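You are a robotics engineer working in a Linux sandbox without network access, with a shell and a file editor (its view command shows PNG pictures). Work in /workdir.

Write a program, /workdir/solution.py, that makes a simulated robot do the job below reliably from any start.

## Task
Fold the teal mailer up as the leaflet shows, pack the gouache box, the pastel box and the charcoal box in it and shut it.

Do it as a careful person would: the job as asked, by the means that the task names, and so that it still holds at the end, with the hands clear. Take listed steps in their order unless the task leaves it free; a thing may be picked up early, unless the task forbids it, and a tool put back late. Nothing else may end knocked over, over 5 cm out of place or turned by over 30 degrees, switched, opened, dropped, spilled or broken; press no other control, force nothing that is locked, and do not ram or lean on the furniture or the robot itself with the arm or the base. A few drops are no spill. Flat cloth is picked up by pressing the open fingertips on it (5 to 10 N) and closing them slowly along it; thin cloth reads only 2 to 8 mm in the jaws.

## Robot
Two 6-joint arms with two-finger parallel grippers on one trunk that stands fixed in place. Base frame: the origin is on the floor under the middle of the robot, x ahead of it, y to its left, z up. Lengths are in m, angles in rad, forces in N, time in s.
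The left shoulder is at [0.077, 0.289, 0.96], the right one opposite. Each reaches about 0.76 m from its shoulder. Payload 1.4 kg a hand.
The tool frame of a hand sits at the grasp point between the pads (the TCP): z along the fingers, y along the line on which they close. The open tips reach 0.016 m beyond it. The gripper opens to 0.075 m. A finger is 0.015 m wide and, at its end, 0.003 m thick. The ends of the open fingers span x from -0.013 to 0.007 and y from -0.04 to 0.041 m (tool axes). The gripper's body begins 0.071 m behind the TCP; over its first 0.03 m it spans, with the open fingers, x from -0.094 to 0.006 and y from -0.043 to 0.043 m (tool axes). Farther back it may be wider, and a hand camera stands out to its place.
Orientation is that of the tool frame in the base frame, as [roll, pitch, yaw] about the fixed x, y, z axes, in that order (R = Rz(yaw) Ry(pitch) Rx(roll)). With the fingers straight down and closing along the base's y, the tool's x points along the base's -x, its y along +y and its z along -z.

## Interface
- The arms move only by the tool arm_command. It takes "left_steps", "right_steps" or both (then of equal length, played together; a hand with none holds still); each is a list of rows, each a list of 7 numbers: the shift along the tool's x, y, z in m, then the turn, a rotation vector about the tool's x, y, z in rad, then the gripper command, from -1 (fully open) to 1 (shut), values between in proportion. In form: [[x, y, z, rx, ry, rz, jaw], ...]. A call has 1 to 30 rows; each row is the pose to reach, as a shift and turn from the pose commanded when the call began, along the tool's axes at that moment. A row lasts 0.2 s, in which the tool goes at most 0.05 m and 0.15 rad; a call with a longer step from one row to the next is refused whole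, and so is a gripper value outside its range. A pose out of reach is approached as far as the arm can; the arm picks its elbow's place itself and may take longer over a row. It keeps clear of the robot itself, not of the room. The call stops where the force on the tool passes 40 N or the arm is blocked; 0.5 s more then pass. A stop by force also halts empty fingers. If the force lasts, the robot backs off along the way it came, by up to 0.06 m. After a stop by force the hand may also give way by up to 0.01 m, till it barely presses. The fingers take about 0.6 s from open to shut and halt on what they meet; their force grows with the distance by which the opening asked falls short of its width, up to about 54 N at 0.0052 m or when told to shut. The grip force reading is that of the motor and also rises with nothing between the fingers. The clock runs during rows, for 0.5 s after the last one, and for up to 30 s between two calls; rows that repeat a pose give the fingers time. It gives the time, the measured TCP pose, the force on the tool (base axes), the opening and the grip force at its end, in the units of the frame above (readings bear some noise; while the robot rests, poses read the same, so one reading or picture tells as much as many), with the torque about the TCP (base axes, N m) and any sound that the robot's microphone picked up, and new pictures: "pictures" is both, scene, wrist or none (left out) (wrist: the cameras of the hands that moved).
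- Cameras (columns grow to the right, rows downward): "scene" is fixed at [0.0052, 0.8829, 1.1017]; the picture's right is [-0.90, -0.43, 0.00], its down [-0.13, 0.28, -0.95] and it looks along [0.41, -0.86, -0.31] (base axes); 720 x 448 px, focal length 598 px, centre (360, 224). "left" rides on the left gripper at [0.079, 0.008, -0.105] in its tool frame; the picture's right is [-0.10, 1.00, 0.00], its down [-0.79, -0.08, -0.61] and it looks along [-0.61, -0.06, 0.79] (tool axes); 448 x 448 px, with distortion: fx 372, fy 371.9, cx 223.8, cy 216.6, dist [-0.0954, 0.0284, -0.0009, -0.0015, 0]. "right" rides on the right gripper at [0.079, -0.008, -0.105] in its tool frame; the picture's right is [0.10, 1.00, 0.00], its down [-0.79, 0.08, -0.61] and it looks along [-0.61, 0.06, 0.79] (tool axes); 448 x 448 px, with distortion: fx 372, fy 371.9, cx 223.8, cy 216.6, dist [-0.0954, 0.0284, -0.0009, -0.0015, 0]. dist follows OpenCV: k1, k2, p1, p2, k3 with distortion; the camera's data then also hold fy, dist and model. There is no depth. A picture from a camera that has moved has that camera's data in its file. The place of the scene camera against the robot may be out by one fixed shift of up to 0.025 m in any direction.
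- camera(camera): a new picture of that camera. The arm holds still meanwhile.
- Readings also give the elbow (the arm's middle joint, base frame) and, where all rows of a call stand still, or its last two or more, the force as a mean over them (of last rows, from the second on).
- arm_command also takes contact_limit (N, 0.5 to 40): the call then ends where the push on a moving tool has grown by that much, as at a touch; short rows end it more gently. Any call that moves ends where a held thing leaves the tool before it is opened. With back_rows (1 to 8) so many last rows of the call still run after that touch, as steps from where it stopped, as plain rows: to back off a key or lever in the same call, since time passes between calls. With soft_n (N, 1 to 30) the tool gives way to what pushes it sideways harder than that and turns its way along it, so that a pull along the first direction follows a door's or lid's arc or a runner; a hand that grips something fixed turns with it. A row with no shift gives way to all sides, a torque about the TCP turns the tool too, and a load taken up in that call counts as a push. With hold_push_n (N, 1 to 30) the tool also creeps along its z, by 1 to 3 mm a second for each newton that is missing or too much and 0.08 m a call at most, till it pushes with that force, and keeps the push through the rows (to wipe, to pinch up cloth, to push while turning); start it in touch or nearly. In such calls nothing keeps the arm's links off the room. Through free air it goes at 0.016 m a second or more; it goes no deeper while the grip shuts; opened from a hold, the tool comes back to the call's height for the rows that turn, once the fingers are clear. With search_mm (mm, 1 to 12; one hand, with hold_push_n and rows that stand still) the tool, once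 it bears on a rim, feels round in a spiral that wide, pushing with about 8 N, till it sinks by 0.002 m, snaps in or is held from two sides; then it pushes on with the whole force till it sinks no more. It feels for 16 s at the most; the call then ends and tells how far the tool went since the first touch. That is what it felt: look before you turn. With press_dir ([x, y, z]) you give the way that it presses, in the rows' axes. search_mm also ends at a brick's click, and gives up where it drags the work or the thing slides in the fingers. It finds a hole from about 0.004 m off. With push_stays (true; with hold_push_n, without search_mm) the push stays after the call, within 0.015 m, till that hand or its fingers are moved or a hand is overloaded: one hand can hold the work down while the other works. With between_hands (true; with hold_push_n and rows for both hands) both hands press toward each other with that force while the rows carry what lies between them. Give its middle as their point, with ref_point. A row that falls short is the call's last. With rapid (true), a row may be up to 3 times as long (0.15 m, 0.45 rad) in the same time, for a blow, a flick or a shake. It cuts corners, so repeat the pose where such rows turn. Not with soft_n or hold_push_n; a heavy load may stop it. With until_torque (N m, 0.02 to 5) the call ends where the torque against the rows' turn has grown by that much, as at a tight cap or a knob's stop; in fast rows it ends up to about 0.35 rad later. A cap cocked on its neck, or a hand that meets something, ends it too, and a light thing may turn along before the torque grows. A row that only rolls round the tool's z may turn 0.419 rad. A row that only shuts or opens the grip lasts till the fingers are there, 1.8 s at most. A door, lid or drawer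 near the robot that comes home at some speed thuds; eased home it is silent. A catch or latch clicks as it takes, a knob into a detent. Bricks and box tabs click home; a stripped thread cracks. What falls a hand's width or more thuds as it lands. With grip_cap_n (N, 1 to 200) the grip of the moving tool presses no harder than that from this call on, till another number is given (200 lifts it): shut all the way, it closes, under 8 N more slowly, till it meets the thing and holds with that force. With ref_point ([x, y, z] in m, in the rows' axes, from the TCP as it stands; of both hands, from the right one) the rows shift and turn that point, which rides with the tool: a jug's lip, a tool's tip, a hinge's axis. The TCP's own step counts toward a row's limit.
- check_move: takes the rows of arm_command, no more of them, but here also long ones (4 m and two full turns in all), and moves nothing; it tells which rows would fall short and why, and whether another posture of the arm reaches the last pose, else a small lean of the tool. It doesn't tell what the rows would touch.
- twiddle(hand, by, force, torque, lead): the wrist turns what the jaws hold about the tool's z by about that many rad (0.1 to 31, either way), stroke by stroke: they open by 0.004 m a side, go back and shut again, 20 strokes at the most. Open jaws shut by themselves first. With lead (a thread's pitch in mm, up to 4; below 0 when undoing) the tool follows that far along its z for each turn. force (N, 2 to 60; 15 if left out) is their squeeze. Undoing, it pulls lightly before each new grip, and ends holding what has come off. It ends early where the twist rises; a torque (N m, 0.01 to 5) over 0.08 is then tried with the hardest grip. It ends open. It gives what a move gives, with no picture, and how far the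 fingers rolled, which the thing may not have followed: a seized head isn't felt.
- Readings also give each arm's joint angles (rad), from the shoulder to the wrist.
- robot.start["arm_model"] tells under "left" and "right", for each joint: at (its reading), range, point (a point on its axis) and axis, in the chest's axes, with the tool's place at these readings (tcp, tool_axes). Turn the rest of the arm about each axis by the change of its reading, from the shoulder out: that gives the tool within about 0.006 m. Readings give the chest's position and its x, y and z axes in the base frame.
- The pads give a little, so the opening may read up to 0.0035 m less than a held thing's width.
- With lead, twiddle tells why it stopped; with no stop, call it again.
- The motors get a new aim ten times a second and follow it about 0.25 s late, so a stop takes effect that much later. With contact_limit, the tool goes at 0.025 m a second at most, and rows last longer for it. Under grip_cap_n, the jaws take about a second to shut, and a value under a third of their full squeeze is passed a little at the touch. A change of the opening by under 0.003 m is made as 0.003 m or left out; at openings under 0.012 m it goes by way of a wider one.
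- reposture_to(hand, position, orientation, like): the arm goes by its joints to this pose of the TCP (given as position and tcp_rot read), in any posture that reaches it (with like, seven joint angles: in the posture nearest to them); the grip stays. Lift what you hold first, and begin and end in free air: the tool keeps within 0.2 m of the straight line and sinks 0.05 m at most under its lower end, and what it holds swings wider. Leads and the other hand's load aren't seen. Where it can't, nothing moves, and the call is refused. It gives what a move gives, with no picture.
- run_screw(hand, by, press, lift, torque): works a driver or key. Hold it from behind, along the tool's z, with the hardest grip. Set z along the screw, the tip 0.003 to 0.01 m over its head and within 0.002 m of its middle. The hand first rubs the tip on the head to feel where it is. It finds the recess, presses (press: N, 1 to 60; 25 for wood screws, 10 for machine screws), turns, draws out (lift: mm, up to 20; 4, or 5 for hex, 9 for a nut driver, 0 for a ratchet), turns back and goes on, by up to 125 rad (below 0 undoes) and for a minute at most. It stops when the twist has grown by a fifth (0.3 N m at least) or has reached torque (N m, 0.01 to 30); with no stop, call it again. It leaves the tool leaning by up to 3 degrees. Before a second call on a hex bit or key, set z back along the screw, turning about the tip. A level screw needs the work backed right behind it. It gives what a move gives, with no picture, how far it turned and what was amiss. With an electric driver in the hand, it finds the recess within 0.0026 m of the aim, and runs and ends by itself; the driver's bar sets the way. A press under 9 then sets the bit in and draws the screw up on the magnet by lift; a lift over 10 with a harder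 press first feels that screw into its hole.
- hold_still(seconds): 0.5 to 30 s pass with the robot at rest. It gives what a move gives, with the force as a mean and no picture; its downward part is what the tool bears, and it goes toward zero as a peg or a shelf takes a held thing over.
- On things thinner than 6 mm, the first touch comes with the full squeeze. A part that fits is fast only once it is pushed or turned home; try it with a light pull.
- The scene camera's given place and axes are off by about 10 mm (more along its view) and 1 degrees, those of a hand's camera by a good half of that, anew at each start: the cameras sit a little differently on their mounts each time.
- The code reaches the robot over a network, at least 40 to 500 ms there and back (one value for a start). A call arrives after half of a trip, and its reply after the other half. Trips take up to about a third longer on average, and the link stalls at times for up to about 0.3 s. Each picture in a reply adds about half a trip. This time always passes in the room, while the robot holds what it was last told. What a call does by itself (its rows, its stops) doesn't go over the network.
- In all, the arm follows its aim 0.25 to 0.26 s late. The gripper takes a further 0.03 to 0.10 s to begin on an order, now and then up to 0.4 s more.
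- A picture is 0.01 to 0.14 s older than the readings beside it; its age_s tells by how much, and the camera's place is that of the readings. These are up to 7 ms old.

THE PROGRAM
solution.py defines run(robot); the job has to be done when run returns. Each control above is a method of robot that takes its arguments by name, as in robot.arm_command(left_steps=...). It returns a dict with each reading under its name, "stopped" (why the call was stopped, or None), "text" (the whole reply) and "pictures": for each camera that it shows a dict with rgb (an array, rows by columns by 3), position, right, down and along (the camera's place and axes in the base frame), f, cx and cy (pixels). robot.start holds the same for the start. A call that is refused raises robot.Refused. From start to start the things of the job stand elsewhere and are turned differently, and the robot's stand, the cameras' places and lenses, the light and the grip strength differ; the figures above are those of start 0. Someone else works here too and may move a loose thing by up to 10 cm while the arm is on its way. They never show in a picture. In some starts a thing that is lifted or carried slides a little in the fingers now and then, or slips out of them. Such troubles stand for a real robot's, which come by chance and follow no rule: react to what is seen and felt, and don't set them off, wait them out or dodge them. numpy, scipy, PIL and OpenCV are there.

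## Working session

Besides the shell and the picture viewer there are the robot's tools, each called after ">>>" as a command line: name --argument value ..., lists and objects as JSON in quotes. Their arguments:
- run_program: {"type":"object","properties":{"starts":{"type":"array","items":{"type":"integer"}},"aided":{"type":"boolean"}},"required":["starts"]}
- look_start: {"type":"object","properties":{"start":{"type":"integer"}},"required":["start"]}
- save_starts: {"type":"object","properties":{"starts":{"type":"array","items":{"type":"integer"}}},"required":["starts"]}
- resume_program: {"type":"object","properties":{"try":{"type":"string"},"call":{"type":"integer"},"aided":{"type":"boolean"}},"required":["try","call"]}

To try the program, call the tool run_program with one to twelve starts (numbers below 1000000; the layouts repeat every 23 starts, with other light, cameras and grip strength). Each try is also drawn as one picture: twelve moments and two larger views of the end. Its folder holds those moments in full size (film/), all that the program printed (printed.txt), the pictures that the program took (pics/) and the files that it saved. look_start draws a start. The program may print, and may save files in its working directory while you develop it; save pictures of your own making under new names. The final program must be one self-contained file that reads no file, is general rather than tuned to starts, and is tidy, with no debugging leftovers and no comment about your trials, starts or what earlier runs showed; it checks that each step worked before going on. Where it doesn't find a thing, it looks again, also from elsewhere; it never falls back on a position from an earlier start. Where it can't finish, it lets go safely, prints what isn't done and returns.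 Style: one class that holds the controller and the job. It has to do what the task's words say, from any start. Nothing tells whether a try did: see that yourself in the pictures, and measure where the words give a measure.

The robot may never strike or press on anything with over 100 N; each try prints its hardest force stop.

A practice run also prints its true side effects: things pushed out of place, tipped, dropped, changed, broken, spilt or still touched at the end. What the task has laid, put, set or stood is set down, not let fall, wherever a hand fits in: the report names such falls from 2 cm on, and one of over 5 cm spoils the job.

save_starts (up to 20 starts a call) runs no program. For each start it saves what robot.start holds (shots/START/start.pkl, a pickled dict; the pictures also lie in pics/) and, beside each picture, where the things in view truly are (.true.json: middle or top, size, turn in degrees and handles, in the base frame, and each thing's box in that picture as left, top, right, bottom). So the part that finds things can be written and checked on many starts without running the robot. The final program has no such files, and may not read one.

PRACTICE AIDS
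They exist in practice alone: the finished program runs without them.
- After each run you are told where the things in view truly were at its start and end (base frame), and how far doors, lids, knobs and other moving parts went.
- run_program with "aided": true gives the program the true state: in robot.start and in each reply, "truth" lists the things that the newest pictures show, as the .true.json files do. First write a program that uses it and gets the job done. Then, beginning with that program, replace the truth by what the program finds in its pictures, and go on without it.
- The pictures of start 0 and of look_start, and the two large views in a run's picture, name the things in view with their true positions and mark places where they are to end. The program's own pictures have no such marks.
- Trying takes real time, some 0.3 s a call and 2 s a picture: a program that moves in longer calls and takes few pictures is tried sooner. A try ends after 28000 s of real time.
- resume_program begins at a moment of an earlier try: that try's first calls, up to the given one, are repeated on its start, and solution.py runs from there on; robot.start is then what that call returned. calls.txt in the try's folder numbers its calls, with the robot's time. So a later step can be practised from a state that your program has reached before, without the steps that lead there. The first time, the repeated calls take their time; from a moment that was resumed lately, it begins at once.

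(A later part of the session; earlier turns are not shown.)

```bash
cd /workdir && cat fin/00_head.py fin/10_arm.py fin/20_card.py
```

```text
"""Folds the teal mailer, packs the three boxes in it and shuts it.

Lengths are in metres and angles in radians, unless a name or a comment says otherwise.
"""
import math
from collections import namedtuple
from types import SimpleNamespace

import cv2
import numpy as np
from scipy.linalg import block_diag
from scipy.spatial import cKDTree
from scipy.spatial.transform import Rotation

MM, DEG = 0.001, math.pi / 180
TABLE_Z = 0.74
HANDS = ("left", "right")
OTHER = {"left": "right", "right": "left"}
SIDE = {"left": 1.0, "right": -1.0}
UP = np.array([0.0, 0.0, 1.0])


class NoWay(RuntimeError):
    """An arm finds no free way to its aim."""


def Rx(a):
    c, s = math.cos(a), math.sin(a)
    return np.array([[1, 0, 0], [0, c, -s], [0, s, c]])


def Ry(a):
    c, s = math.cos(a), math.sin(a)
    return np.array([[c, 0, s], [0, 1, 0], [-s, 0, c]])


def Rz(a):
    c, s = math.cos(a), math.sin(a)
    return np.array([[c, -s, 0], [s, c, 0], [0, 0, 1]])


def turn(vector):
    vector = np.array(vector, float)
    return Rotation.from_rotvec(vector.reshape(-1, 3)).as_matrix().reshape(vector.shape + (3,))


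def turn_vector(R):
    return Rotation.from_matrix(R).as_rotvec()


def unit(v):
    v = np.asarray(v, float)
    return v / np.linalg.norm(v, axis=-1, keepdims=True)


def wrap(a):
    return (a + math.pi) % (2 * math.pi) - math.pi


def transposed(M):
    return np.swapaxes(M, -1, -2)


def least_gaps(a, a_radii, b, b_radii):
    """For each ball of a, the gap to the nearest ball of b."""
    squares = (a ** 2).sum(-1)[..., None] + (b ** 2).sum(-1)[..., None, :] - 2 * a @ transposed(b)
    return (np.sqrt(np.maximum(squares, 0)) - b_radii).min(-1) - a_radii


Block = namedtuple("Block", "centre axes half")


def block_gap(block, points):
    """How far points are from a block; less than zero within it."""
    d = np.abs((points - block.centre) @ block.axes) - block.half
    return np.linalg.norm(np.maximum(d, 0), axis=-1) + np.minimum(d.max(-1), 0)


# ---------------------------------------------------------------- the arms

DOWN = np.diag([-1.0, 1.0, -1.0])
SHOULDER_Z, BASE_X, BASE_Y, SHOULDER_OUT = 0.96, 0.06, 0.3, 0.02
UPPER, FORE, FORE_UP, WRIST, HAND, CRANK = 0.264, 0.245, 0.06, 0.074, 0.1662, 0.044
Q_LOW = np.array([-2.58, -1.536, -1.536, -3.107, -1.536, -2.059])
Q_HIGH = np.array([2.58, 2.059, 1.483, -0.035, 1.536, 2.059])
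OPENING = 0.075
TIP = np.array([0.006, 0.0, 0.0155])  # the end of the shut fingers, in tool axes
EYE, SIGHT = np.array([0.079, 0, -0.105]), unit((-0.39, 0, 0.92))  # the camera, and its look past the fingertips
STIFFNESS = np.array([80.0, 80, 80, 10, 10, 10])  # of the joints, N m / rad
PLATFORM = Block(np.array([0, 0, 0.847]), np.eye(3), np.array([0.157, 1, 0.047]))
LINKS = ((SHOULDER_OUT, 0, 0), (0, 0, UPPER), (FORE, 0, FORE_UP), (0, 0, -WRIST), (0, 0, 0), (-CRANK, 0, -HAND))


def about(axis, angle):
    """Rotation matrices about the x, y or z axis (0, 1, 2), for an array of angles."""
    R = np.zeros(np.shape(angle) + (3, 3))
    i, j = (axis + 1) % 3, (axis + 2) % 3
    R[..., axis, axis], R[..., i, i], R[..., j, i] = 1, np.cos(angle), np.sin(angle)
    R[..., j, j], R[..., i, j] = R[..., i, i], -R[..., j, i]
    return R


def chain(hand, q):
    """Points on the six joint axes, the axes, and the tool's place and axes."""
    p, R = np.zeros(q.shape[:-1] + (3,)) + (BASE_X, SIDE[hand] * BASE_Y, SHOULDER_Z), np.eye(3)
    points, axes = [], []
    for k, axis in enumerate((2, 1, 1, 1, 0, 2)):
        R = R @ about(axis, q[..., k])
        points.append(p)
        axes.append(R[..., axis])
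        p = p + R @ LINKS[k]
    return np.stack(points, -2), np.stack(axes, -2), p, R @ DOWN


def solve_arm(hand, p, R):
    """Joint angles for tool poses, and the least room that is left in their ranges."""
    w = p - CRANK * R[..., 0] - HAND * R[..., 2] - (BASE_X, SIDE[hand] * BASE_Y, SHOULDER_Z)
    q0 = np.arctan2(w[..., 1], w[..., 0])
    M = about(2, -q0) @ R @ DOWN
    pitch = np.arctan2(M[..., 0, 2], M[..., 2, 2])
    x = np.hypot(w[..., 0], w[..., 1]) - SHOULDER_OUT + WRIST * np.sin(pitch)
    z = w[..., 2] + WRIST * np.cos(pitch)
    fore, d = math.hypot(FORE, FORE_UP), np.hypot(x, z)
    bend = np.arccos(np.clip((d * d - UPPER ** 2 - fore ** 2) / (2 * UPPER * fore), -1, 1))
    q1 = np.arctan2(x, z) - np.arctan2(fore * np.sin(bend), UPPER + fore * np.cos(bend))
    q2 = bend - math.atan2(FORE, FORE_UP)
    q = np.stack([q0, q1, q2, pitch - q1 - q2, np.arcsin(np.clip(-M[..., 1, 2], -1, 1)),
                  np.arctan2(M[..., 1, 0], M[..., 1, 1])], -1)
    return q, np.minimum(np.minimum(q - Q_LOW, Q_HIGH - q).min(-1), (UPPER + fore - d) * 10)


def hand_axes(heading, lean=0.0, roll=0.0):
    """Fingers down, the hand's bulk toward `heading`, the tips leaning toward it and rolled to its left (degrees)."""
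    return about(2, np.radians(heading)) @ about(0, np.radians(roll)) @ about(1, -np.radians(lean)) @ DOWN


def hand_balls():
    """Balls that fill a shut hand (tool axes), their radii, and the side to which each moves as it opens."""
    balls = []
    for z, thick, heel, count in ((14.5, 3, -6, 3), (8, 4, -11, 4), (0, 5, -17, 5), (-10, 7.5, -25, 5), (-20, 10, -32, 5),
                                  (-32, 15, -43, 4), (-45, 21, -58, 4), (-60, 27, -82, 5)):
        balls += [(x, s * thick / 2, z, thick / 2, s) for x in np.linspace(heel, 7 - thick / 2, count) for s in (-1, 1)]
    balls += [(x, y, -75, 11, 0) for x in (-80, -56, -32, -7) for y in (-34, -12, 12, 34)]
    balls += [(-44, 0, z, 31, 0) for z in (-108, -136, -165)]
    balls += [(5, 0, -100, 11, 0), (28, 0, -106, 9, 0), (50, 0, -110, 9, 0), (76, 0, -110, 21, 0)]
    balls = np.array(balls)
    return balls[:, :3] * MM, balls[:, 3] * MM, balls[:, 4:] * (0, 0.5, 0)


BALLS, BALL_RADII, BALL_TRAVEL = hand_balls()
ARM_BALLS = ((4, 5, 0, 0.033), (3, 4, 0, 0.037), (3, 4, 0.5, 0.037), (2, 3, 0.8, 0.042), (2, 3, 0.6, 0.045),
             (2, 3, 0.4, 0.05), (2, 3, 0.2, 0.05), (2, 3, 0, 0.05))  # between which joints, how far along, radius
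BODY_RADII = np.r_[BALL_RADII, 0.031, 0.031, [ball[3] for ball in ARM_BALLS]]
OUTER_BALLS = np.r_[0, 1, 4, 5, 34, 35, 52, 53, 60, 61, 68:74, 76:87:3, 77, 83, 86:len(BODY_RADII)]  # enough for its outline


def body_balls(hand, q, opening):
    """Centres of the balls that fill a hand, its wrist and its forearm."""
    points, axes, p, R = chain(hand, q)
    local = BALLS + BALL_TRAVEL * np.asarray(opening)[..., None, None]
    arm = [points[..., 4, :] + out * axes[..., 4, :] for out in (0.04, 0.07)]
    arm += [points[..., a, :] * (1 - share) + points[..., b, :] * share for a, b, share, _ in ARM_BALLS]
    return np.concatenate([p[..., None, :] + local @ transposed(R), np.stack(arm, -2)], -2)


def cross_matrix(v):
    return np.array([[0, -v[2], v[1]], [v[2], 0, -v[0]], [-v[1], v[0], 0]])


# What makes a hand lie off its reading: joint offsets, sag under gravity, a shift, a lean, a slow
# warp over the table, and the camera's seat on the hand (turn, shift). Expected values and spreads.
ERROR_MEAN = np.r_[np.zeros(6), [0, 2e-3, 3e-3, 12e-3, 12e-3, 0.1], np.zeros(21)]
ERROR_SPREAD = np.r_[[0.012, 0.02, 0.02, 0.07, 0.012, 0.018], [1e-6, 2e-3, 2e-3, 0.012, 0.012, 0.08],
                     [0.012] * 3, [0.012] * 3, [0.012] * 9, [0.009] * 3, [0.008] * 3]
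N_ERROR = len(ERROR_MEAN)


def error_terms(hand, p, R):
    """Matrix from an arm's error terms to the turn and shift of its tool, for a pose as it is read."""
    points, axes, _, _ = chain(hand, solve_arm(hand, p, R)[0])
    links = (points[..., 1:5, :] + points[..., 2:, :]) / 2
    centres = np.concatenate([points[..., :1, :], links, (p - R @ (0.04, 0, 0.11))[..., None, :]], -2)
    borne = np.triu(np.ones((6, 6))) * -9.81 * np.array([0, 1.2, 0.9, 0.4, 0.35, 0.7])
    moment = borne @ centres - points * borne.sum(1)[:, None]
    torque = axes[..., 0] * moment[..., 1] - axes[..., 1] * moment[..., 0]
    F = np.zeros(p.shape[:-1] + (6, N_ERROR))
    F[..., :3, :6], F[..., 3:, :6] = transposed(axes), transposed(np.cross(axes, p[..., None, :] - points))
    F[..., 6:12] = F[..., :6] * torque[..., None, :]
    F[..., 3:, 12:15] = F[..., :3, 15:18] = np.eye(3)
    for i in range(3):
        F[..., 3 + i, 18 + 3 * i:21 + 3 * i] = p - (0.38, 0.05, 0.78)
    return F


def stiffness_at(hand, q, point):
    """Force per shift at a point of the hand."""
    points, axes, _, _ = chain(hand, q)
    J = np.cross(axes, point - points)
    return np.linalg.inv(J.T @ (J / STIFFNESS[:, None]))


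# A key is an aim for a hand: the middle between its fingertips, its axes, its opening, whether it
# grips, and the force with which it presses.
Key = namedtuple("Key", "tip R width grip force")


def key(place, R, width=0.0, finger=0, grip=False, force=(0, 0, 0)):
    """A key from mm; with `finger` (1 or -1), `place` is meant for the tip of that finger."""
    tip = np.array(place, float) - finger * R[..., 1] * (width / 2 + 1)
    return Key(tip * MM, R, width * MM, grip, np.array(force, float))


def shifted(k, *by):
    """The key moved by so many mm, without its force."""
    return k._replace(tip=k.tip + np.array(by) * MM, force=np.zeros(3))


def pressing(k, newtons):
    return k._replace(force=-newtons * UP)


def bearing_down(k, newtons):
    """The key pressing down, and a little along its fingers, which spares the wrist."""
    return k._replace(force=newtons * (0.35 * k.R[:, 2] * (1, 1, 0) - UP))


def opened(k, width):
    return k._replace(width=width * MM, grip=False)


def moved(k, origin, axes):
    return k._replace(tip=origin + axes @ k.tip, R=axes @ k.R, force=axes @ k.force)


def swung(k, about_point, degrees):
    """The key turned about a point (mm) by a rotation vector."""
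    Q, at = turn(np.array(degrees) * DEG), np.array(about_point) * MM
    return k._replace(tip=at + Q @ (k.tip - at), R=Q @ k.R)


def mirrored(k):
    flip = np.array([-1.0, 1, 1])
    return k._replace(tip=flip * k.tip, R=flip[:, None] * k.R * (1, -1, 1), force=flip * k.force)


def joints_at(hand, k):
    return solve_arm(hand, k.tip - k.R @ TIP, k.R)


# ---------------------------------------------------------------- the mailer
# The mailer's own axes: u along its length, v from the front wall to the lid, z up from the table.
# Its panels are given as they lie in the flat blank, in mm; the right half is mirrored for the left.

CARD = 3 * MM


def blank_panels():
    """Name -> (parent, point on the crease, crease axis, outline, which outline edges are cut)."""
    def whole(half):
        return half + [(-u, v) for u, v in half[::-1]]

    panels = {
        "base": (None, (0, 0), (1, 0), whole([(98.4, -59), (98.4, 59)]), ""),
        "front": ("base", (0, -59), (-1, 0),
                  whole([(3, -114.9), (8, -118), (11, -125.5), (95, -125.5), (95, -59)]), "ccc...ccc."),
        "back": ("base", (0, 59), (1, 0), whole([(95, 59), (95, 126)]), ""),
        "lid": ("back", (0, 126), (1, 0), whole([(87, 126), (87, 241)]), ""),
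        "tuck": ("lid", (0, 241), (1, 0),
                 whole([(82, 241), (82, 280), (80.5, 288), (76, 294.5), (69.5, 299), (62, 300.5)]), "c" * 11),
    }
    ear = [(95, 62), (146, 62), (149, 65), (149, 107.5), (123.5, 121.8), (95, 123.8)]
    sides = {
        "outer": ("base", 98.4, [(98.4, -60), (165.4, -60), (165.4, 60), (98.4, 60)], "c.c."),
        "top": ("outer", 165.4, [(165.4, -55.5), (172, -55.5), (172, 55.5), (165.4, 55.5)], "c.c."),
        "inner": ("top", 172, [(172, -55.5), (236.5, -53.5), (236.5, -43), (236.5, -18), (236.5, 18), (236.5, 43),
                               (236.5, 53.5), (172, 55.5)], "cc.c.cc."),
        "front ear": ("front", 95, [(u, -v) for u, v in ear[::-1]], "ccccc."),
        "back ear": ("back", 95, ear, "ccccc."),
        "wing": ("lid", 87, [(87, 128), (100, 130.5), (110, 135), (120, 143), (130, 155), (144, 176), (144, 213),
                             (87, 233)], "ccccccc."),
    }
    for side, s in (("left", -1), ("right", 1)):
        for name, (parent, u, outline, cut) in sides.items():
            parent = parent if parent in panels else f"{side} {parent}"
            if s < 0:
                outline, cut = [(-a, b) for a, b in outline[::-1]], cut[-2::-1] + cut[-1]
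            panels[f"{side} {name}"] = (parent, (s * u, 0), (0, -s), outline, cut)
    return {name: (parent, np.array([*at, 1.5]) * MM, np.array([*axis, 0.0]), np.array(outline) * MM, cut)
            for name, (parent, at, axis, outline, cut) in panels.items()}


PANELS = blank_panels()
CREASES = [name for name in PANELS if name != "base"]
SLOTS = [np.array([(94, 19), (89.3, 19), (89.3, 43), (94, 43)])[::su * sv] * (su * MM, sv * MM)
         for su in (1, -1) for sv in (1, -1)]


def panel_frames(angles):
    """Where the points of the flat blank go at crease angles (an array, or degrees by name): name -> (R, shift)."""
    if isinstance(angles, dict):
        angles = np.array([angles.get(name, 0.0) for name in CREASES]) * DEG
    frames = {"base": (about(0, 0 * angles[..., 0]), 0 * angles[..., :3])}
    for k, name in enumerate(CREASES):
        parent, at, axis, _, _ = PANELS[name]
        R, t = frames[parent]
        Q = R @ about(int(axis[0] == 0), axis.sum() * angles[..., k])
        frames[name] = (Q, t + (R - Q) @ at)
    return frames


def panel_corners(angles):
    """The corners of all panels, one panel after the other, in the mailer's axes."""
    return np.concatenate([t[..., None, :] + np.insert(PANELS[name][3], 2, CARD / 2, 1) @ transposed(R)
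                           for name, (R, t) in panel_frames(angles).items()], -2)


CORNER_ENDS = np.cumsum([len(panel[3]) for panel in PANELS.values()])[:-1]


def edge_samples(step=4 * MM):
    """Points along the cut edges and creases, their outward normals, the panel of each, and which are on a crease."""
    edges = [("base", slot[i], slot[(i + 1) % 4], False) for slot in SLOTS for i in (1, 3)]
    for name, (parent, at, axis, outline, cut) in PANELS.items():
        for i, (a, b) in enumerate(zip(outline, np.roll(outline, -1, 0))):
            crease = parent is not None and np.abs(np.cross(np.c_[[a, b], [at[2]] * 2] - at, axis)).max() < 1e-6
            if crease or cut[i:i + 1] == "c":
                edges.append((name, a, b, crease))
    samples = []
    for name, a, b, crease in edges:
        count, along = max(1, int(np.linalg.norm(b - a) / step)), unit(b - a)
        samples += [([*(a + (b - a) * (k + 0.5) / count), CARD / 2], [along[1], -along[0], 0.0], name, crease)
                    for k in range(count)]
    return map(np.array, zip(*samples))


EDGE_POINTS, EDGE_NORMALS, EDGE_OWNERS, EDGE_CREASES = edge_samples()


def convex(outline):
    return cv2.convexHull(outline.astype(np.float32))[:, 0].astype(float)


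def borders(polygon):
    """Outward normals and offsets of the sides of a convex polygon."""
    normals = unit((np.roll(polygon, -1, 0) - polygon)[:, ::-1] * (1, -1))
    return normals, (normals * polygon).sum(1)


BORDERS = {name: borders(convex(panel[3])) for name, panel in PANELS.items()}


def panel_gap(name, points):
    """How far points, given in a panel's flat axes, are from it."""
    normals, offsets = BORDERS[name]
    beside, off = (points[..., :2] @ normals.T - offsets).max(-1), np.abs(points[..., 2] - CARD / 2) - CARD / 2
    return np.hypot(np.maximum(beside, 0), np.maximum(off, 0)) + np.minimum(np.maximum(beside, off), 0)


def panel_hit(name, eye, points):
    """At which share of the way to each point a look from the eye meets a panel; all in the panel's flat axes."""
    rise = points[:, 2] - eye[2]
    share = (CARD / 2 - eye[2]) / np.where(np.abs(rise) < 1e-9, 1e-9, rise)
    hit = eye[:2] + share[:, None] * (points[:, :2] - eye[:2])
    return np.where((share > 0) & (hit @ BORDERS[name][0].T < BORDERS[name][1] + 0.7 * MM).all(1), share, np.inf)


def rim(angles):
    """Points all round the mailer, in its axes; the first four are the corners of its base."""
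    frames = panel_frames(angles)
    edges = [frames[name][0] @ point + frames[name][1] for name, point in zip(EDGE_OWNERS[::13], EDGE_POINTS[::13])]
    return np.r_[panel_corners(angles), edges]


def placed(places):
    """The mailer's origin and axes for places (x, y, turn) on the table."""
    places = np.asarray(places, float)
    return places * (1, 1, 0) + TABLE_Z * UP, about(2, places[..., 2])


def place_distance(a, b):
    return np.linalg.norm((np.asarray(a) - b) * (1, 1, 0.17), axis=-1)
```

```bash
cd /workdir && cat fin/30_view.py fin/32_things.py fin/40_keys.py
```

```text
# ---------------------------------------------------------------- pictures

def camera_terms(hand, p, R, place):
    """Matrix from an arm's error terms to the turn and shift of its camera."""
    terms = error_terms(hand, p, R)
    terms[3:] -= cross_matrix(place - p) @ terms[:3]
    terms[:3, 27:30] = terms[3:, 30:33] = R
    return terms


def make_view(hand, picture, p, R, opening, other_arm):
    """One picture of a hand's camera, with the pose that the hand read when it was taken."""
    rgb, place = np.asarray(picture["rgb"]), np.array(picture["position"], float)
    a, _, b = np.linalg.svd(np.array([picture["right"], picture["down"], picture["along"]], float).T)
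    smooth = cv2.GaussianBlur(rgb.astype(np.float32), (0, 0), 0.7)
    light, tint = smooth.mean(2), (smooth[..., 1] + smooth[..., 2]) / 2 - smooth[..., 0]
    return SimpleNamespace(
        hand=hand, p=p, R=R, opening=opening, other_arm=other_arm, place=place, axes=a @ b,
        terms=camera_terms(hand, p, R, place), focal=np.array([picture["f"], picture.get("fy", picture["f"])], float),
        centre=np.array([picture["cx"], picture["cy"]], float), dist=np.array(picture.get("dist", np.zeros(5)), float),
        size=np.array(light.shape[::-1]), rgb=smooth, light=light, tint=tint, teal=tint / (light + 10))


def view_from(view, p, R):
    """The same camera, without a picture, with its hand at another pose."""
    place = p + R @ view.R.T @ (view.place - view.p)
    return SimpleNamespace(**{**vars(view), "p": p, "R": R, "place": place, "axes": R @ view.R.T @ view.axes,
                              "terms": camera_terms(view.hand, p, R, place)})


def pixels(view, local):
    """Pixels of points given in the camera's axes, and whether they are in the picture."""
    z = np.maximum(local[..., 2], 1e-3)
    x, y = np.clip(local[..., 0] / z, -1.3, 1.3), np.clip(local[..., 1] / z, -1.3, 1.3)
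    k1, k2, p1, p2, k3 = view.dist
    r = x * x + y * y
    gain = 1 + r * (k1 + r * (k2 + r * k3))
    px = np.stack([x * gain + 2 * p1 * x * y + p2 * (r + 2 * x * x),
                   y * gain + p1 * (r + 2 * y * y) + 2 * p2 * x * y], -1) * view.focal + view.centre
    return px, (local[..., 2] > 0.02) & (px > 2).all(-1) & (px < view.size - 3).all(-1)


def rays(view, px):
    """Directions of pixels in the camera's axes."""
    K = np.array([[view.focal[0], 0, view.centre[0]], [0, view.focal[1], view.centre[1]], [0, 0, 1]])
    flat = cv2.undistortPoints(np.asarray(px, float).reshape(-1, 1, 2), K, view.dist).reshape(-1, 2)
    return unit(np.c_[flat, np.ones(len(flat))])


def behind_balls(directions, centres, radii):
    """Which looks from the origin meet one of the balls."""
    along = (directions @ centres.T).astype(np.float32)
    return ((along > 0) & (along ** 2 > (centres ** 2).sum(1) - radii ** 2)).any(1)


def sample(image, px):
    px = np.asarray(px, np.float32)
    return cv2.remap(image, px[..., 0], px[..., 1], cv2.INTER_LINEAR, borderMode=cv2.BORDER_REPLICATE)


def teal_edges(view, px, normal, reach):
    """Looks along each normal for the place where teal ends; gives which are in sight, which were found, how far off."""
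    if not len(px):
        return np.zeros(0, bool), np.zeros(0, bool), np.zeros(0)
    span = float(np.ceil(reach.max()))
    steps = np.arange(-span - 3, span + 3.01, 0.5)
    lines = px[:, None] + normal[:, None] * steps[None, :, None]
    tint, teal, hidden = sample(view.tint, lines), sample(view.teal, lines), sample(view.hidden, lines) > 0.01
    hidden |= ((lines < 1) | (lines > view.size - 2)).any(-1)
    offsets = steps[6:-6]
    fall = (tint[:, :-4] - tint[:, 4:])[:, 4:-4]
    beyond = np.minimum(np.minimum(teal[:, 8:-4], teal[:, 10:-2]), teal[:, 12:])
    fits = (teal[:, :-12] > 0.3) & (beyond < 0.6 * teal[:, :-12]) & ~hidden[:, :-12] & ~hidden[:, 12:]
    fits &= np.abs(offsets) <= reach[:, None]
    score = np.where(fits, fall / (np.abs(tint[:, :-12]) + 5), 0) * np.exp(-0.5 * (offsets / reach[:, None]) ** 2)
    rows, best = np.arange(len(px)), np.clip(score.argmax(1), 1, len(offsets) - 2)
    before, peak, after = fall[rows, best - 1], fall[rows, best], fall[rows, best + 1]
    found = (score[rows, best] > 0.17) & (peak > 4) & (peak >= before) & (peak >= after)
    free = ~hidden[:, np.abs(steps) <= 3].any(1)
    return free, found, offsets[best] + 0.25 * (after - before) / np.maximum(2 * peak - before - after, 1e-3)


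def fingertip_pixel(image, guess, zoom=4):
    """The end of the dark finger that points up toward `guess` in a brightness image, or None."""
    x0, y0 = int(guess[0]) - 40, int(guess[1]) - 45
    patch = cv2.resize(image[y0:y0 + 110, x0:x0 + 80], None, fx=zoom, fy=zoom, interpolation=cv2.INTER_CUBIC)
    dark, bright = np.percentile(patch[80 * zoom:], 10), np.percentile(patch[:20 * zoom], 30)
    if bright < dark + 12:
        return None
    _, labels = cv2.connectedComponents((patch < (dark + bright) / 2).astype(np.uint8))
    counts = np.bincount(labels[-1], minlength=2)[1:]
    if not counts.any():
        return None
    ys, xs = np.nonzero(labels == counts.argmax() + 1)
    end = ys < ys.min() + 2 * zoom
    if ys.min() < 2 * zoom or np.ptp(xs[end]) > 12 * zoom:
        return None
    return np.array([x0 + (xs[end].mean() + 0.5) / zoom - 0.5, y0 + ys.min() / zoom - 0.5])


def table_grid(step, height=TABLE_Z):
    """Points all over the place where the table may be; rows run along x, columns along y."""
    x, y = np.meshgrid(np.arange(-0.05, 1.0, step), np.arange(-0.75, 0.8, step), indexing="ij")
    return np.stack([x, y, np.full_like(x, height)], -1)


def match_blank(evidence, step):
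    """Best place (row, column), turn and score of the flat blank in a map that is 1 for teal, -1 for not."""
    half, best = int(0.33 / step), (None, 0.0, -1.0)
    padded = cv2.copyMakeBorder(evidence.astype(np.float32), half, half, half, half, cv2.BORDER_CONSTANT)
    for yaw in np.arange(-180, 180, 4) * DEG:
        shape = np.zeros((2 * half + 1,) * 2, np.uint8)
        for panel in PANELS.values():
            outline = (panel[3] @ Rz(yaw)[:2, :2].T)[:, ::-1] / step + half
            cv2.fillPoly(shape, [np.round(outline * 16).astype(np.int32)], 1, shift=4)
        template = 2.0 * shape - cv2.dilate(shape, np.ones((9, 9)))
        _, score, _, at = cv2.minMaxLoc(cv2.matchTemplate(padded, template.astype(np.float32), cv2.TM_CCORR))
        if score / shape.sum() > best[2]:
            best = (at[::-1], yaw, score / shape.sum())
    return best


# ---------------------------------------------------------------- the leaflet and the boxes

LEAFLET_LEAN, LEAFLET_WIDTH, LEAFLET_HEIGHT = 30 * DEG, 0.42, 0.3
LEAFLET_TO_EDGE = 0.36  # from the foot of the leaflet, whose stand is at the back of the table, to the front edge
PARAPET_TOP, PARAPET_LIP = 0.95, 0.02


def leaflet_marks():
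    """Points on the leaflet, from the middle of its foot, with weights: plus on its drawings, minus between them."""
    drawn = [(a + da, b + db) for a in (-134, 0, 134) for b, wide in ((52, 30), (137, 12), (218, 14))
             for da in (-wide, wide) for db in (-10, 10)]
    bare = [(a, b) for a in (-200, -67, 67, 200) for b in (42, 62, 127, 147, 228)]
    bare += [(a, b) for a in (-134, 0, 134) for b in (10, 95, 182, 275)]
    a, b = np.array(drawn + bare).T * MM
    weights = np.r_[np.full(len(drawn), 1 / len(drawn)), np.full(len(bare), -1 / len(bare))]
    return np.c_[a, b * math.sin(LEAFLET_LEAN), b * math.cos(LEAFLET_LEAN)], weights


SWATCHES = ((250, 225, 70), (245, 135, 55), (205, 40, 50), (135, 65, 150), (55, 110, 190), (60, 145, 70))
GREYS = tuple((60 + 25 * k, 60 + 25 * k, 70 + 24 * k) for k in range(6))
# Size (mm), colour, ink, the name's words with length and height, and the swatches: colours, pitch, height, place.
BOXES = {
    "gouache": ((85, 50, 17), (238, 231, 216), (60, 55, 55), ("GOUACHE", 62, 9.5), (SWATCHES, 10.9, 8.3, -15.8)),
    "pastel": ((100, 48, 17), (232, 145, 66), (85, 55, 40), ("SOFT PASTELS", 73, 8), (SWATCHES, 12.7, 8, -15.5)),
    "charcoal": ((125, 32, 16), (50, 52, 60), (205, 200, 195), ("CHARCOAL", 80, 10), (GREYS, 16, 5, -10.2)),
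}


def opponents(rgb):
    """Brightness and two colour contrasts, on a log scale, so that light and colour cast only shift them."""
    logs = np.log(rgb.astype(np.float32) + 15)
    return logs @ np.array([[0.25, 1, 0], [0.25, -1, 0.8], [0.25, 0, -0.8]], np.float32)


def box_template(name, step):
    """The print on the top of a box, without its rim; rows run along its length."""
    (length, width, _), colour, ink, (words, long, high), (swatches, pitch, height, place) = BOXES[name]
    rows, columns = (round((size - 5) * MM / step) for size in (length, width))
    a, b = np.meshgrid(*[(np.arange(6 * n) - (6 * n - 1) / 2) * step / MM / 6 for n in (rows, columns)], indexing="ij")
    image = np.zeros(a.shape + (3,), np.float32) + colour
    for k, swatch in enumerate(swatches):
        image[(np.abs(a - (k - 2.5) * pitch) < 0.45 * pitch) & (np.abs(b - place) < height / 2)] = swatch
    for text, long, high, place, bold in ((words, long, high, 0, 9), ("CARNEVAUX", 48 if width > 40 else 60, 5.5,
                                                                      0.31 * width, 4)):
        letters = cv2.putText(np.zeros((100, 600), np.uint8), text, (10, 70), cv2.FONT_HERSHEY_SIMPLEX, 2, 1, bold)
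        x, y, w, h = cv2.boundingRect(letters)
        image[sample(letters, np.dstack([x + w * (0.5 + a / long), y + h * (0.5 - (b - place) / high)])) > 0] = ink
    image = cv2.GaussianBlur(image, (0, 0), max(0.5, 1.3 * MM / step) * 6)
    return opponents(cv2.resize(image, (columns, rows), interpolation=cv2.INTER_AREA))


def sharpened(image):
    return image - cv2.GaussianBlur(image, (0, 0), 3)


def likeness(image, seen, template):
    """How like the template each part of an image is, in pattern and in contrast; 1 at the most."""
    pattern = template - template.mean((0, 1))
    count, (rows, columns) = template[..., 0].size, template.shape[:2]

    def sums(values):
        total = cv2.integral(values.astype(np.float64))
        return total[rows:, columns:] - total[:-rows, columns:] - total[rows:, :-columns] + total[:-rows, :-columns]

    shared = cv2.matchTemplate(image, pattern, cv2.TM_CCORR)
    spread = sums((image ** 2).sum(2)) - (sums(image) ** 2).sum(2) / count
    return np.where(sums(seen) > 0.85 * count, 2 * shared / (spread + (pattern ** 2).sum()), 0)


def box_block(name, place, level=0.0):
    size = np.array(BOXES[name][0]) * MM
    return Block(np.array([*place[:2], TABLE_Z + level * MM + size[2] / 2]), Rz(place[2]), size / 2)


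# ---------------------------------------------------------------- how the hands fold
# Keys in the mailer's axes, from mm and degrees. Where there are two sides, they are those of the right one.

BENDING = 0.67  # the moment at which a crease yields, in N mm for each mm of its length
Path = namedtuple("Path", "come sweep leave")


def point_on(name, flat, angles):
    """Where a point of the flat blank is at these crease angles."""
    R, t = panel_frames(angles)[name]
    return R @ flat + t / MM


def inward(name, angles):
    """The normal of a panel's inner face."""
    return panel_frames(angles)[name][0][:, 2]


def touching(name, flat, angles, R, newtons):
    """The key at which the shut fingers push on the outer face of a panel."""
    Q, t = panel_frames(angles)[name]
    k = key(point_on(name, (*flat, 0), angles), R, force=Q[:, 2] * newtons)
    balls, radii = (k.tip + (BALLS[:55] - TIP) @ R.T - t) @ Q, BALL_RADII[:55]
    beside = np.maximum((balls[:, :2] @ BORDERS[name][0].T - BORDERS[name][1]).max(-1), 0)
    depth = np.where(beside < radii, balls[:, 2] + np.sqrt(np.maximum(radii ** 2 - beside ** 2, 0)), -1)
    return k._replace(tip=k.tip - Q[:, 2] * depth.max())


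def crease_pinch(name, z, roll, width, back=0, newtons=0, grip=False):
    """One fingertip behind the crease of the flat front wall or tuck, the other at its edge; rolling lifts the edge."""
    s, u, v = (1, -45, -57) if name == "front" else (-1, 0, 236)
    return key((u, v + s * back, z), hand_axes(0, 2, -s * roll), width, s, grip, -newtons * UP)


def base_hold(z, newtons=0):
    return key((-25, -5, z), hand_axes(0, 0, -45), force=-newtons * UP)


def front_wall_path():
    def at(v, z, roll=55, force=(0, 0, 0)):
        return key((28, v, z), hand_axes(0, 0, roll), force=force)

    sweep = [at(-109, 18, force=2 * inward("front", {"front": 25})), at(-99, 33, force=3 * inward("front", {"front": 40}))]
    for a in range(55, 161, 15):
        newtons = BENDING * 190 / 52 + a / 40
        sweep.append(at(*point_on("front", (0, -111, -1.5), {"front": a})[1:], force=newtons * inward("front", {"front": a})))
    return Path([at(-145, 45), at(-145, 12), at(-145, 4), at(-116, 5)], sweep,
                [at(-30, 45, 65), at(-62, 58), at(-110, 62), at(-130, 90)])


def back_wall_path():
    def at(v, z, roll=-55, width=0, force=(0, 0, 0)):
        return key((0, v, z), hand_axes(0, 0, roll), width, -1, force=force)

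    def on_wall(a, v=114, width=0, newtons=0):
        return at(*point_on("back", (0, v, -1.5), {"back": a})[1:], -55, width, newtons * inward("back", {"back": a}))

    come = [at(315, 60, -42), at(315, 12, -45), at(315, 5, -50), at(291, 6, -50),
            at(272, 46, -52), at(268, 48, width=45), at(118, 48, width=45)]
    sweep = [on_wall(a, v, width, BENDING * 190 / (v - 59) + more) for a, v, width, more in (
        (48, 120, 45, 1.5), (60, 116, 45, 1.5), (75, 114, 45, 1.5), (90, 114, 45, 1.5), (105, 114, 20, 1.5),
        (120, 114, 0, 1.5), (134, 114, 0, 1.5), (146, 114, 0, 2.5), (153, 114, 0, 3.5), (156, 114, 0, 4.5))]
    return Path(come, sweep, [*map(on_wall, (140, 125, 110, 90, 70)), at(130, 60), at(190, 60)])


def back_ear_path(back):
    sweep = [touching("right back ear", (132, 92), {"back": back + give, "right back ear": a},
                      hand_axes(90, lean, roll), (a > 0) * BENDING * 62 / 40)
             for a, give, lean, roll in ((-15, -3, 30, 50), (15, 3, 30, 50), (40, 8, 32, 48), (65, 8, 35, 45),
                                         (88, 3, 38, 40), (108, -3, 42, 33), (128, -8, 45, 24), (148, -12, 45, 14))]
    return Path([shifted(sweep[0], 45, 5, 25), sweep[0]], sweep[1:],
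                [shifted(sweep[6], 0, -5, 0), shifted(sweep[5], 0, -10, 5), shifted(sweep[4], 10, -15, 15),
                 shifted(sweep[3], 50, -35, 60)])


def front_ear_path():
    sweep = [touching("right front ear", (130, -94), {"front": 90, "right front ear": a}, hand_axes(90, 18, 20),
                      min(max(a / 16, 0), 1) * BENDING * 62 / 38) for a in (-35, 5, 35, 60, 85, 105, 130, 155)]
    return Path([shifted(sweep[0], 20, 0, 60), sweep[0]], sweep[1:],
                [*(shifted(k, 0, 0, 0) for k in sweep[6:3:-1]), shifted(sweep[3], 10, 5, 0), shifted(sweep[3], 40, 0, 70)])


def lid_lean_path():
    """Bends the lid back, so that the side walls pass its wings."""
    def at(a, off=0, newtons=0):
        angles = {"back": 92, "lid": a}
        return key(point_on("lid", (30, 225, 3 + off), angles), hand_axes(90, 55), force=-newtons * inward("lid", angles))

    return Path([at(0, 30), at(0)], [at(-15, 0, 2), at(-33, 0, 3)], [at(-20), at(0, 30)])


def side_path(curled=False):
    """Raises the outer wall, and rolls the inner wall over it with the second finger; ends low astride both."""
    sweep = []
    for outer, top, inner, width, lean, roll in (
            (20, 5, 5, 0, 8, 55), (35, 8, 8, 25, 8, 52), (50, 8, 8, 45, 10, 50), (70, 8, 8, 55, 14, 50),
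            (88, 12, 10, 60, 18, 48), (90, 40, 12, 62, 20, 46), (90, 65, 12, 64, 22, 42), (90, 88, 12, 66, 22, 33),
            (90, 97, 25, 62, 22, 20), (90, 97, 43, 50, 22, 10), (90, 97, 60, 36, 22, 3)):
        angles = {"right outer": outer, "right top": top, "right inner": inner}
        force = inward("right inner", angles) * min(top / 16, 1) * BENDING * 111 / 45
        sweep.append(key(point_on("right inner", (214, -5, -1.5), angles), hand_axes(90, lean, roll), width, 1, force=force))
    sweep += [astride_side(22, 35, 84), astride_side(13, 37, 83)]
    if curled:
        return Path([shifted(sweep[6], u, 0, z) for u, z in ((65, 45), (45, 15), (10, 8))], sweep[7:], [])
    return Path([key((u, -5, z), hand_axes(90, 8, 55), 0, 1) for u, z in ((262, 45), (262, 7), (226, 7), (213, 16))], sweep, [])


def astride_side(z, width, u=94.5, grip=False):
    return key((u, -5, z), hand_axes(90, 22), width, grip=grip)


def on_side(z, newtons=0):
    """The flat of the fingers across the top of the side wall."""
    return key((82, -5, z), hand_axes(90, 8, 55), force=-newtons * UP)


def wing_path(lid):
    sweep = [touching("right wing", (133, 188), {"back": 90, "lid": lid + give, "right wing": a},
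                      hand_axes(90, lean, roll), (a > 0) * BENDING * 105 / 46)
             for a, give, lean, roll in ((-22, 0, 22, 52), (15, 7, 25, 50), (45, 8, 30, 48), (75, 4, 35, 45),
                                         (100, -2, 40, 40), (122, -6, 44, 32), (142, -9, 46, 24), (160, -11, 46, 18))]
    return Path([shifted(sweep[0], 50, 0, 20), sweep[0]], sweep[1:],
                [*(shifted(k, 0, 0, 0) for k in sweep[6:3:-1]), shifted(sweep[3], 10, 0, 0), shifted(sweep[3], 50, -10, 20)])


def tuck_path(lid, tuck):
    """Takes the tuck by its faces and bends it over, then brings the lid upright."""
    def at(lid, tuck, width, back=0, z=1.5):
        Q, t = panel_frames({"back": 90, "lid": lid, "tuck": tuck})["tuck"]
        along = unit((-1, -1, 0))
        return key(Q @ ((25, 275, z) - back * along) + t / MM, Q @ np.c_[np.cross(UP, along), UP, along], width,
                   grip=width == 3)

    aside = -35 * math.sin((45 - tuck) * DEG)
    come = [at(lid, 45, 70, 45, aside), at(lid, 45, 70, 0, aside), at(lid, 42, 40, 0, aside * 2 / 3),
            at(lid, 42, 20, 0, aside / 6), at(lid, 42, 3)]
    return Path(come, [at(lid - 2, 75, 3), at(-30, 95, 3), at(-35, 114, 3)],
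                [at(-28, 90, 3), at(-15, 66, 3), at(0, 62, 3), at(14, 60, 3), at(2, 60, 3), at(2, 60, 30), at(2, 60, 30, 50)])


def shutting_path(lid, tuck):
    """One finger on the lid and one on the tuck steer the tuck behind the front wall; then the first presses it home."""
    def astride(lid, tuck, roll, width=None, effort=1.0):
        angles = {"back": 90, "lid": lid, "tuck": tuck}
        on_tuck, corner = point_on("tuck", (0, 279, -0.5), angles), point_on("lid", (0, 241, -0.5), angles)
        across, normal = Rx(-roll * DEG)[:, 1], inward("lid", angles)
        width = width or (corner - on_tuck) @ normal / (across @ normal)
        force = effort * (2.6 * inward("tuck", angles) + 1.6 * (tuck > 90) * normal)
        return key(on_tuck + across * width / 2, hand_axes(180, 42, roll), width - 1, force=force)

    def on_lid(lid, roll, width, newtons, off=0):
        angles = {"back": 90, "lid": lid}
        return key(point_on("lid", (0, 205, -0.5 - off), angles), hand_axes(180, 42, roll), width, -1,
                   force=newtons * inward("lid", angles))

    start = astride(lid, tuck, 15, 52, 0)
    sweep = [astride(6, 78, 15, 50, 0.5)] + [astride(*step) for step in (
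        (12, 95, 15), (22, 110, 8), (36, 112, -5), (48, 112, -16), (56, 112, -24), (63, 112, -31), (71, 112, -36))]
    return Path([shifted(start, 0, 0, 25), start], sweep,
                [on_lid(72, -25, 47, 3), on_lid(74, -10, 52, 3), on_lid(80, 12, 50, 4), on_lid(87, 12, 50, 6),
                 on_lid(92, 12, 50, 9), on_lid(90, 12, 50, 0, 60)])


def in_tray(z, width, lean=15):
    return key((0, 2, z), hand_axes(180, lean), width, grip=True)


# Where a hand holds the mailer while the other one works on its right side: the key, and the wall that bears it.
HOLDS = {
    "front wall": (key((-55, -58, 40), hand_axes(0, 30), 3, grip=True), "front"),
    "front rim": (key((-52, -58, 46), hand_axes(0, 45), 3, grip=True), "front"),
    "back ear": (key((-95, 25, 35), hand_axes(90, 44), 3, grip=True), "back"),
    "side wall": (mirrored(astride_side(13, 10, grip=True)), "base"),
}


def for_side(side, keys):
    return list(keys) if side == "right" else [mirrored(k) for k in keys]


def both_sides(*names, angle=90):
    return {f"{side} {name}": angle for side in HANDS for name in names}


SIDE_WALL = ("outer", "top", "inner")
WALLS_UP = {"front": 90, "back": 80, "tuck": 14}
EARS_IN = {**WALLS_UP, "back": 90, "lid": -21, **both_sides("front ear", "back ear")}
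TRAY = {**EARS_IN, **both_sides(*SIDE_WALL)}
READY = {**TRAY, "lid": 0, "tuck": 64, **both_sides("wing")}

# A stage of the job: a handy place for the mailer, its shape, and the keys that the hands go through together.
Stage = namedtuple("Stage", "place shape moves")


def stages():
    def keys(*paths):
        return [k for path in paths for k in path.come[:2] + path.sweep[::-2] + path.leave[-1:]]

    def held(side, hold, work):
        k = HOLDS[hold][0]
        return [{OTHER[side]: for_side(side, [bearing_down(k, 15)]), side: for_side(side, work)},
                {OTHER[side]: for_side(side, [opened(shifted(k, 0, 0, 60), 40)])}]

    def pinches(name):
        return [crease_pinch(name, 3, roll, 68, newtons=24) for roll in (-3, 32)] + [crease_pinch(name, 40, -3, 75)]

    front, back, side = front_wall_path(), back_wall_path(), side_path()
    facing, ears = (0.44, 0.06, -90 * DEG), keys(back_ear_path(78), front_ear_path())
    sides = keys(side) + [astride_side(100, 30), on_side(70, 16)]
    return {
        "walls": Stage((0.385, 0.05, 5 * DEG), {}, [
            {"right": pinches("front")}, {"left": pinches("tuck")}, {"left": [base_hold(3, 20)], "right": keys(front)},
            {"right": front.sweep[-1:], "left": keys(back) + back.come[2:]}, *held("right", "front wall", [])]),
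        "right ears": Stage(facing, WALLS_UP, held("right", "front wall", ears)),
        "left ears": Stage(facing, WALLS_UP, held("left", "front wall", ears) + held("right", "back ear", [])),
        "right side": Stage(facing, EARS_IN, held("right", "back ear", sides + keys(lid_lean_path()))),
        "left side": Stage(facing, {**TRAY, "left outer": 0, "left top": 0, "left inner": 0}, held("left", "side wall", sides)),
        "packing": Stage(facing, TRAY, [{"right": [in_tray(7, 60), in_tray(110, 60)]}]),
        "left wing": Stage(facing, TRAY, held("left", "front rim", keys(wing_path(-21)))),
        "right wing": Stage(facing, TRAY, held("right", "front rim", keys(wing_path(-21)))),
        "tuck": Stage(facing, TRAY, held("right", "front rim", [k for part in tuck_path(-21, 14) for k in part[::2]])),
        "shutting": Stage((0.415, 0.02, -100 * DEG), READY, [{"right": keys(shutting_path(0, 64))}]),
    }


STAGES = stages()
```

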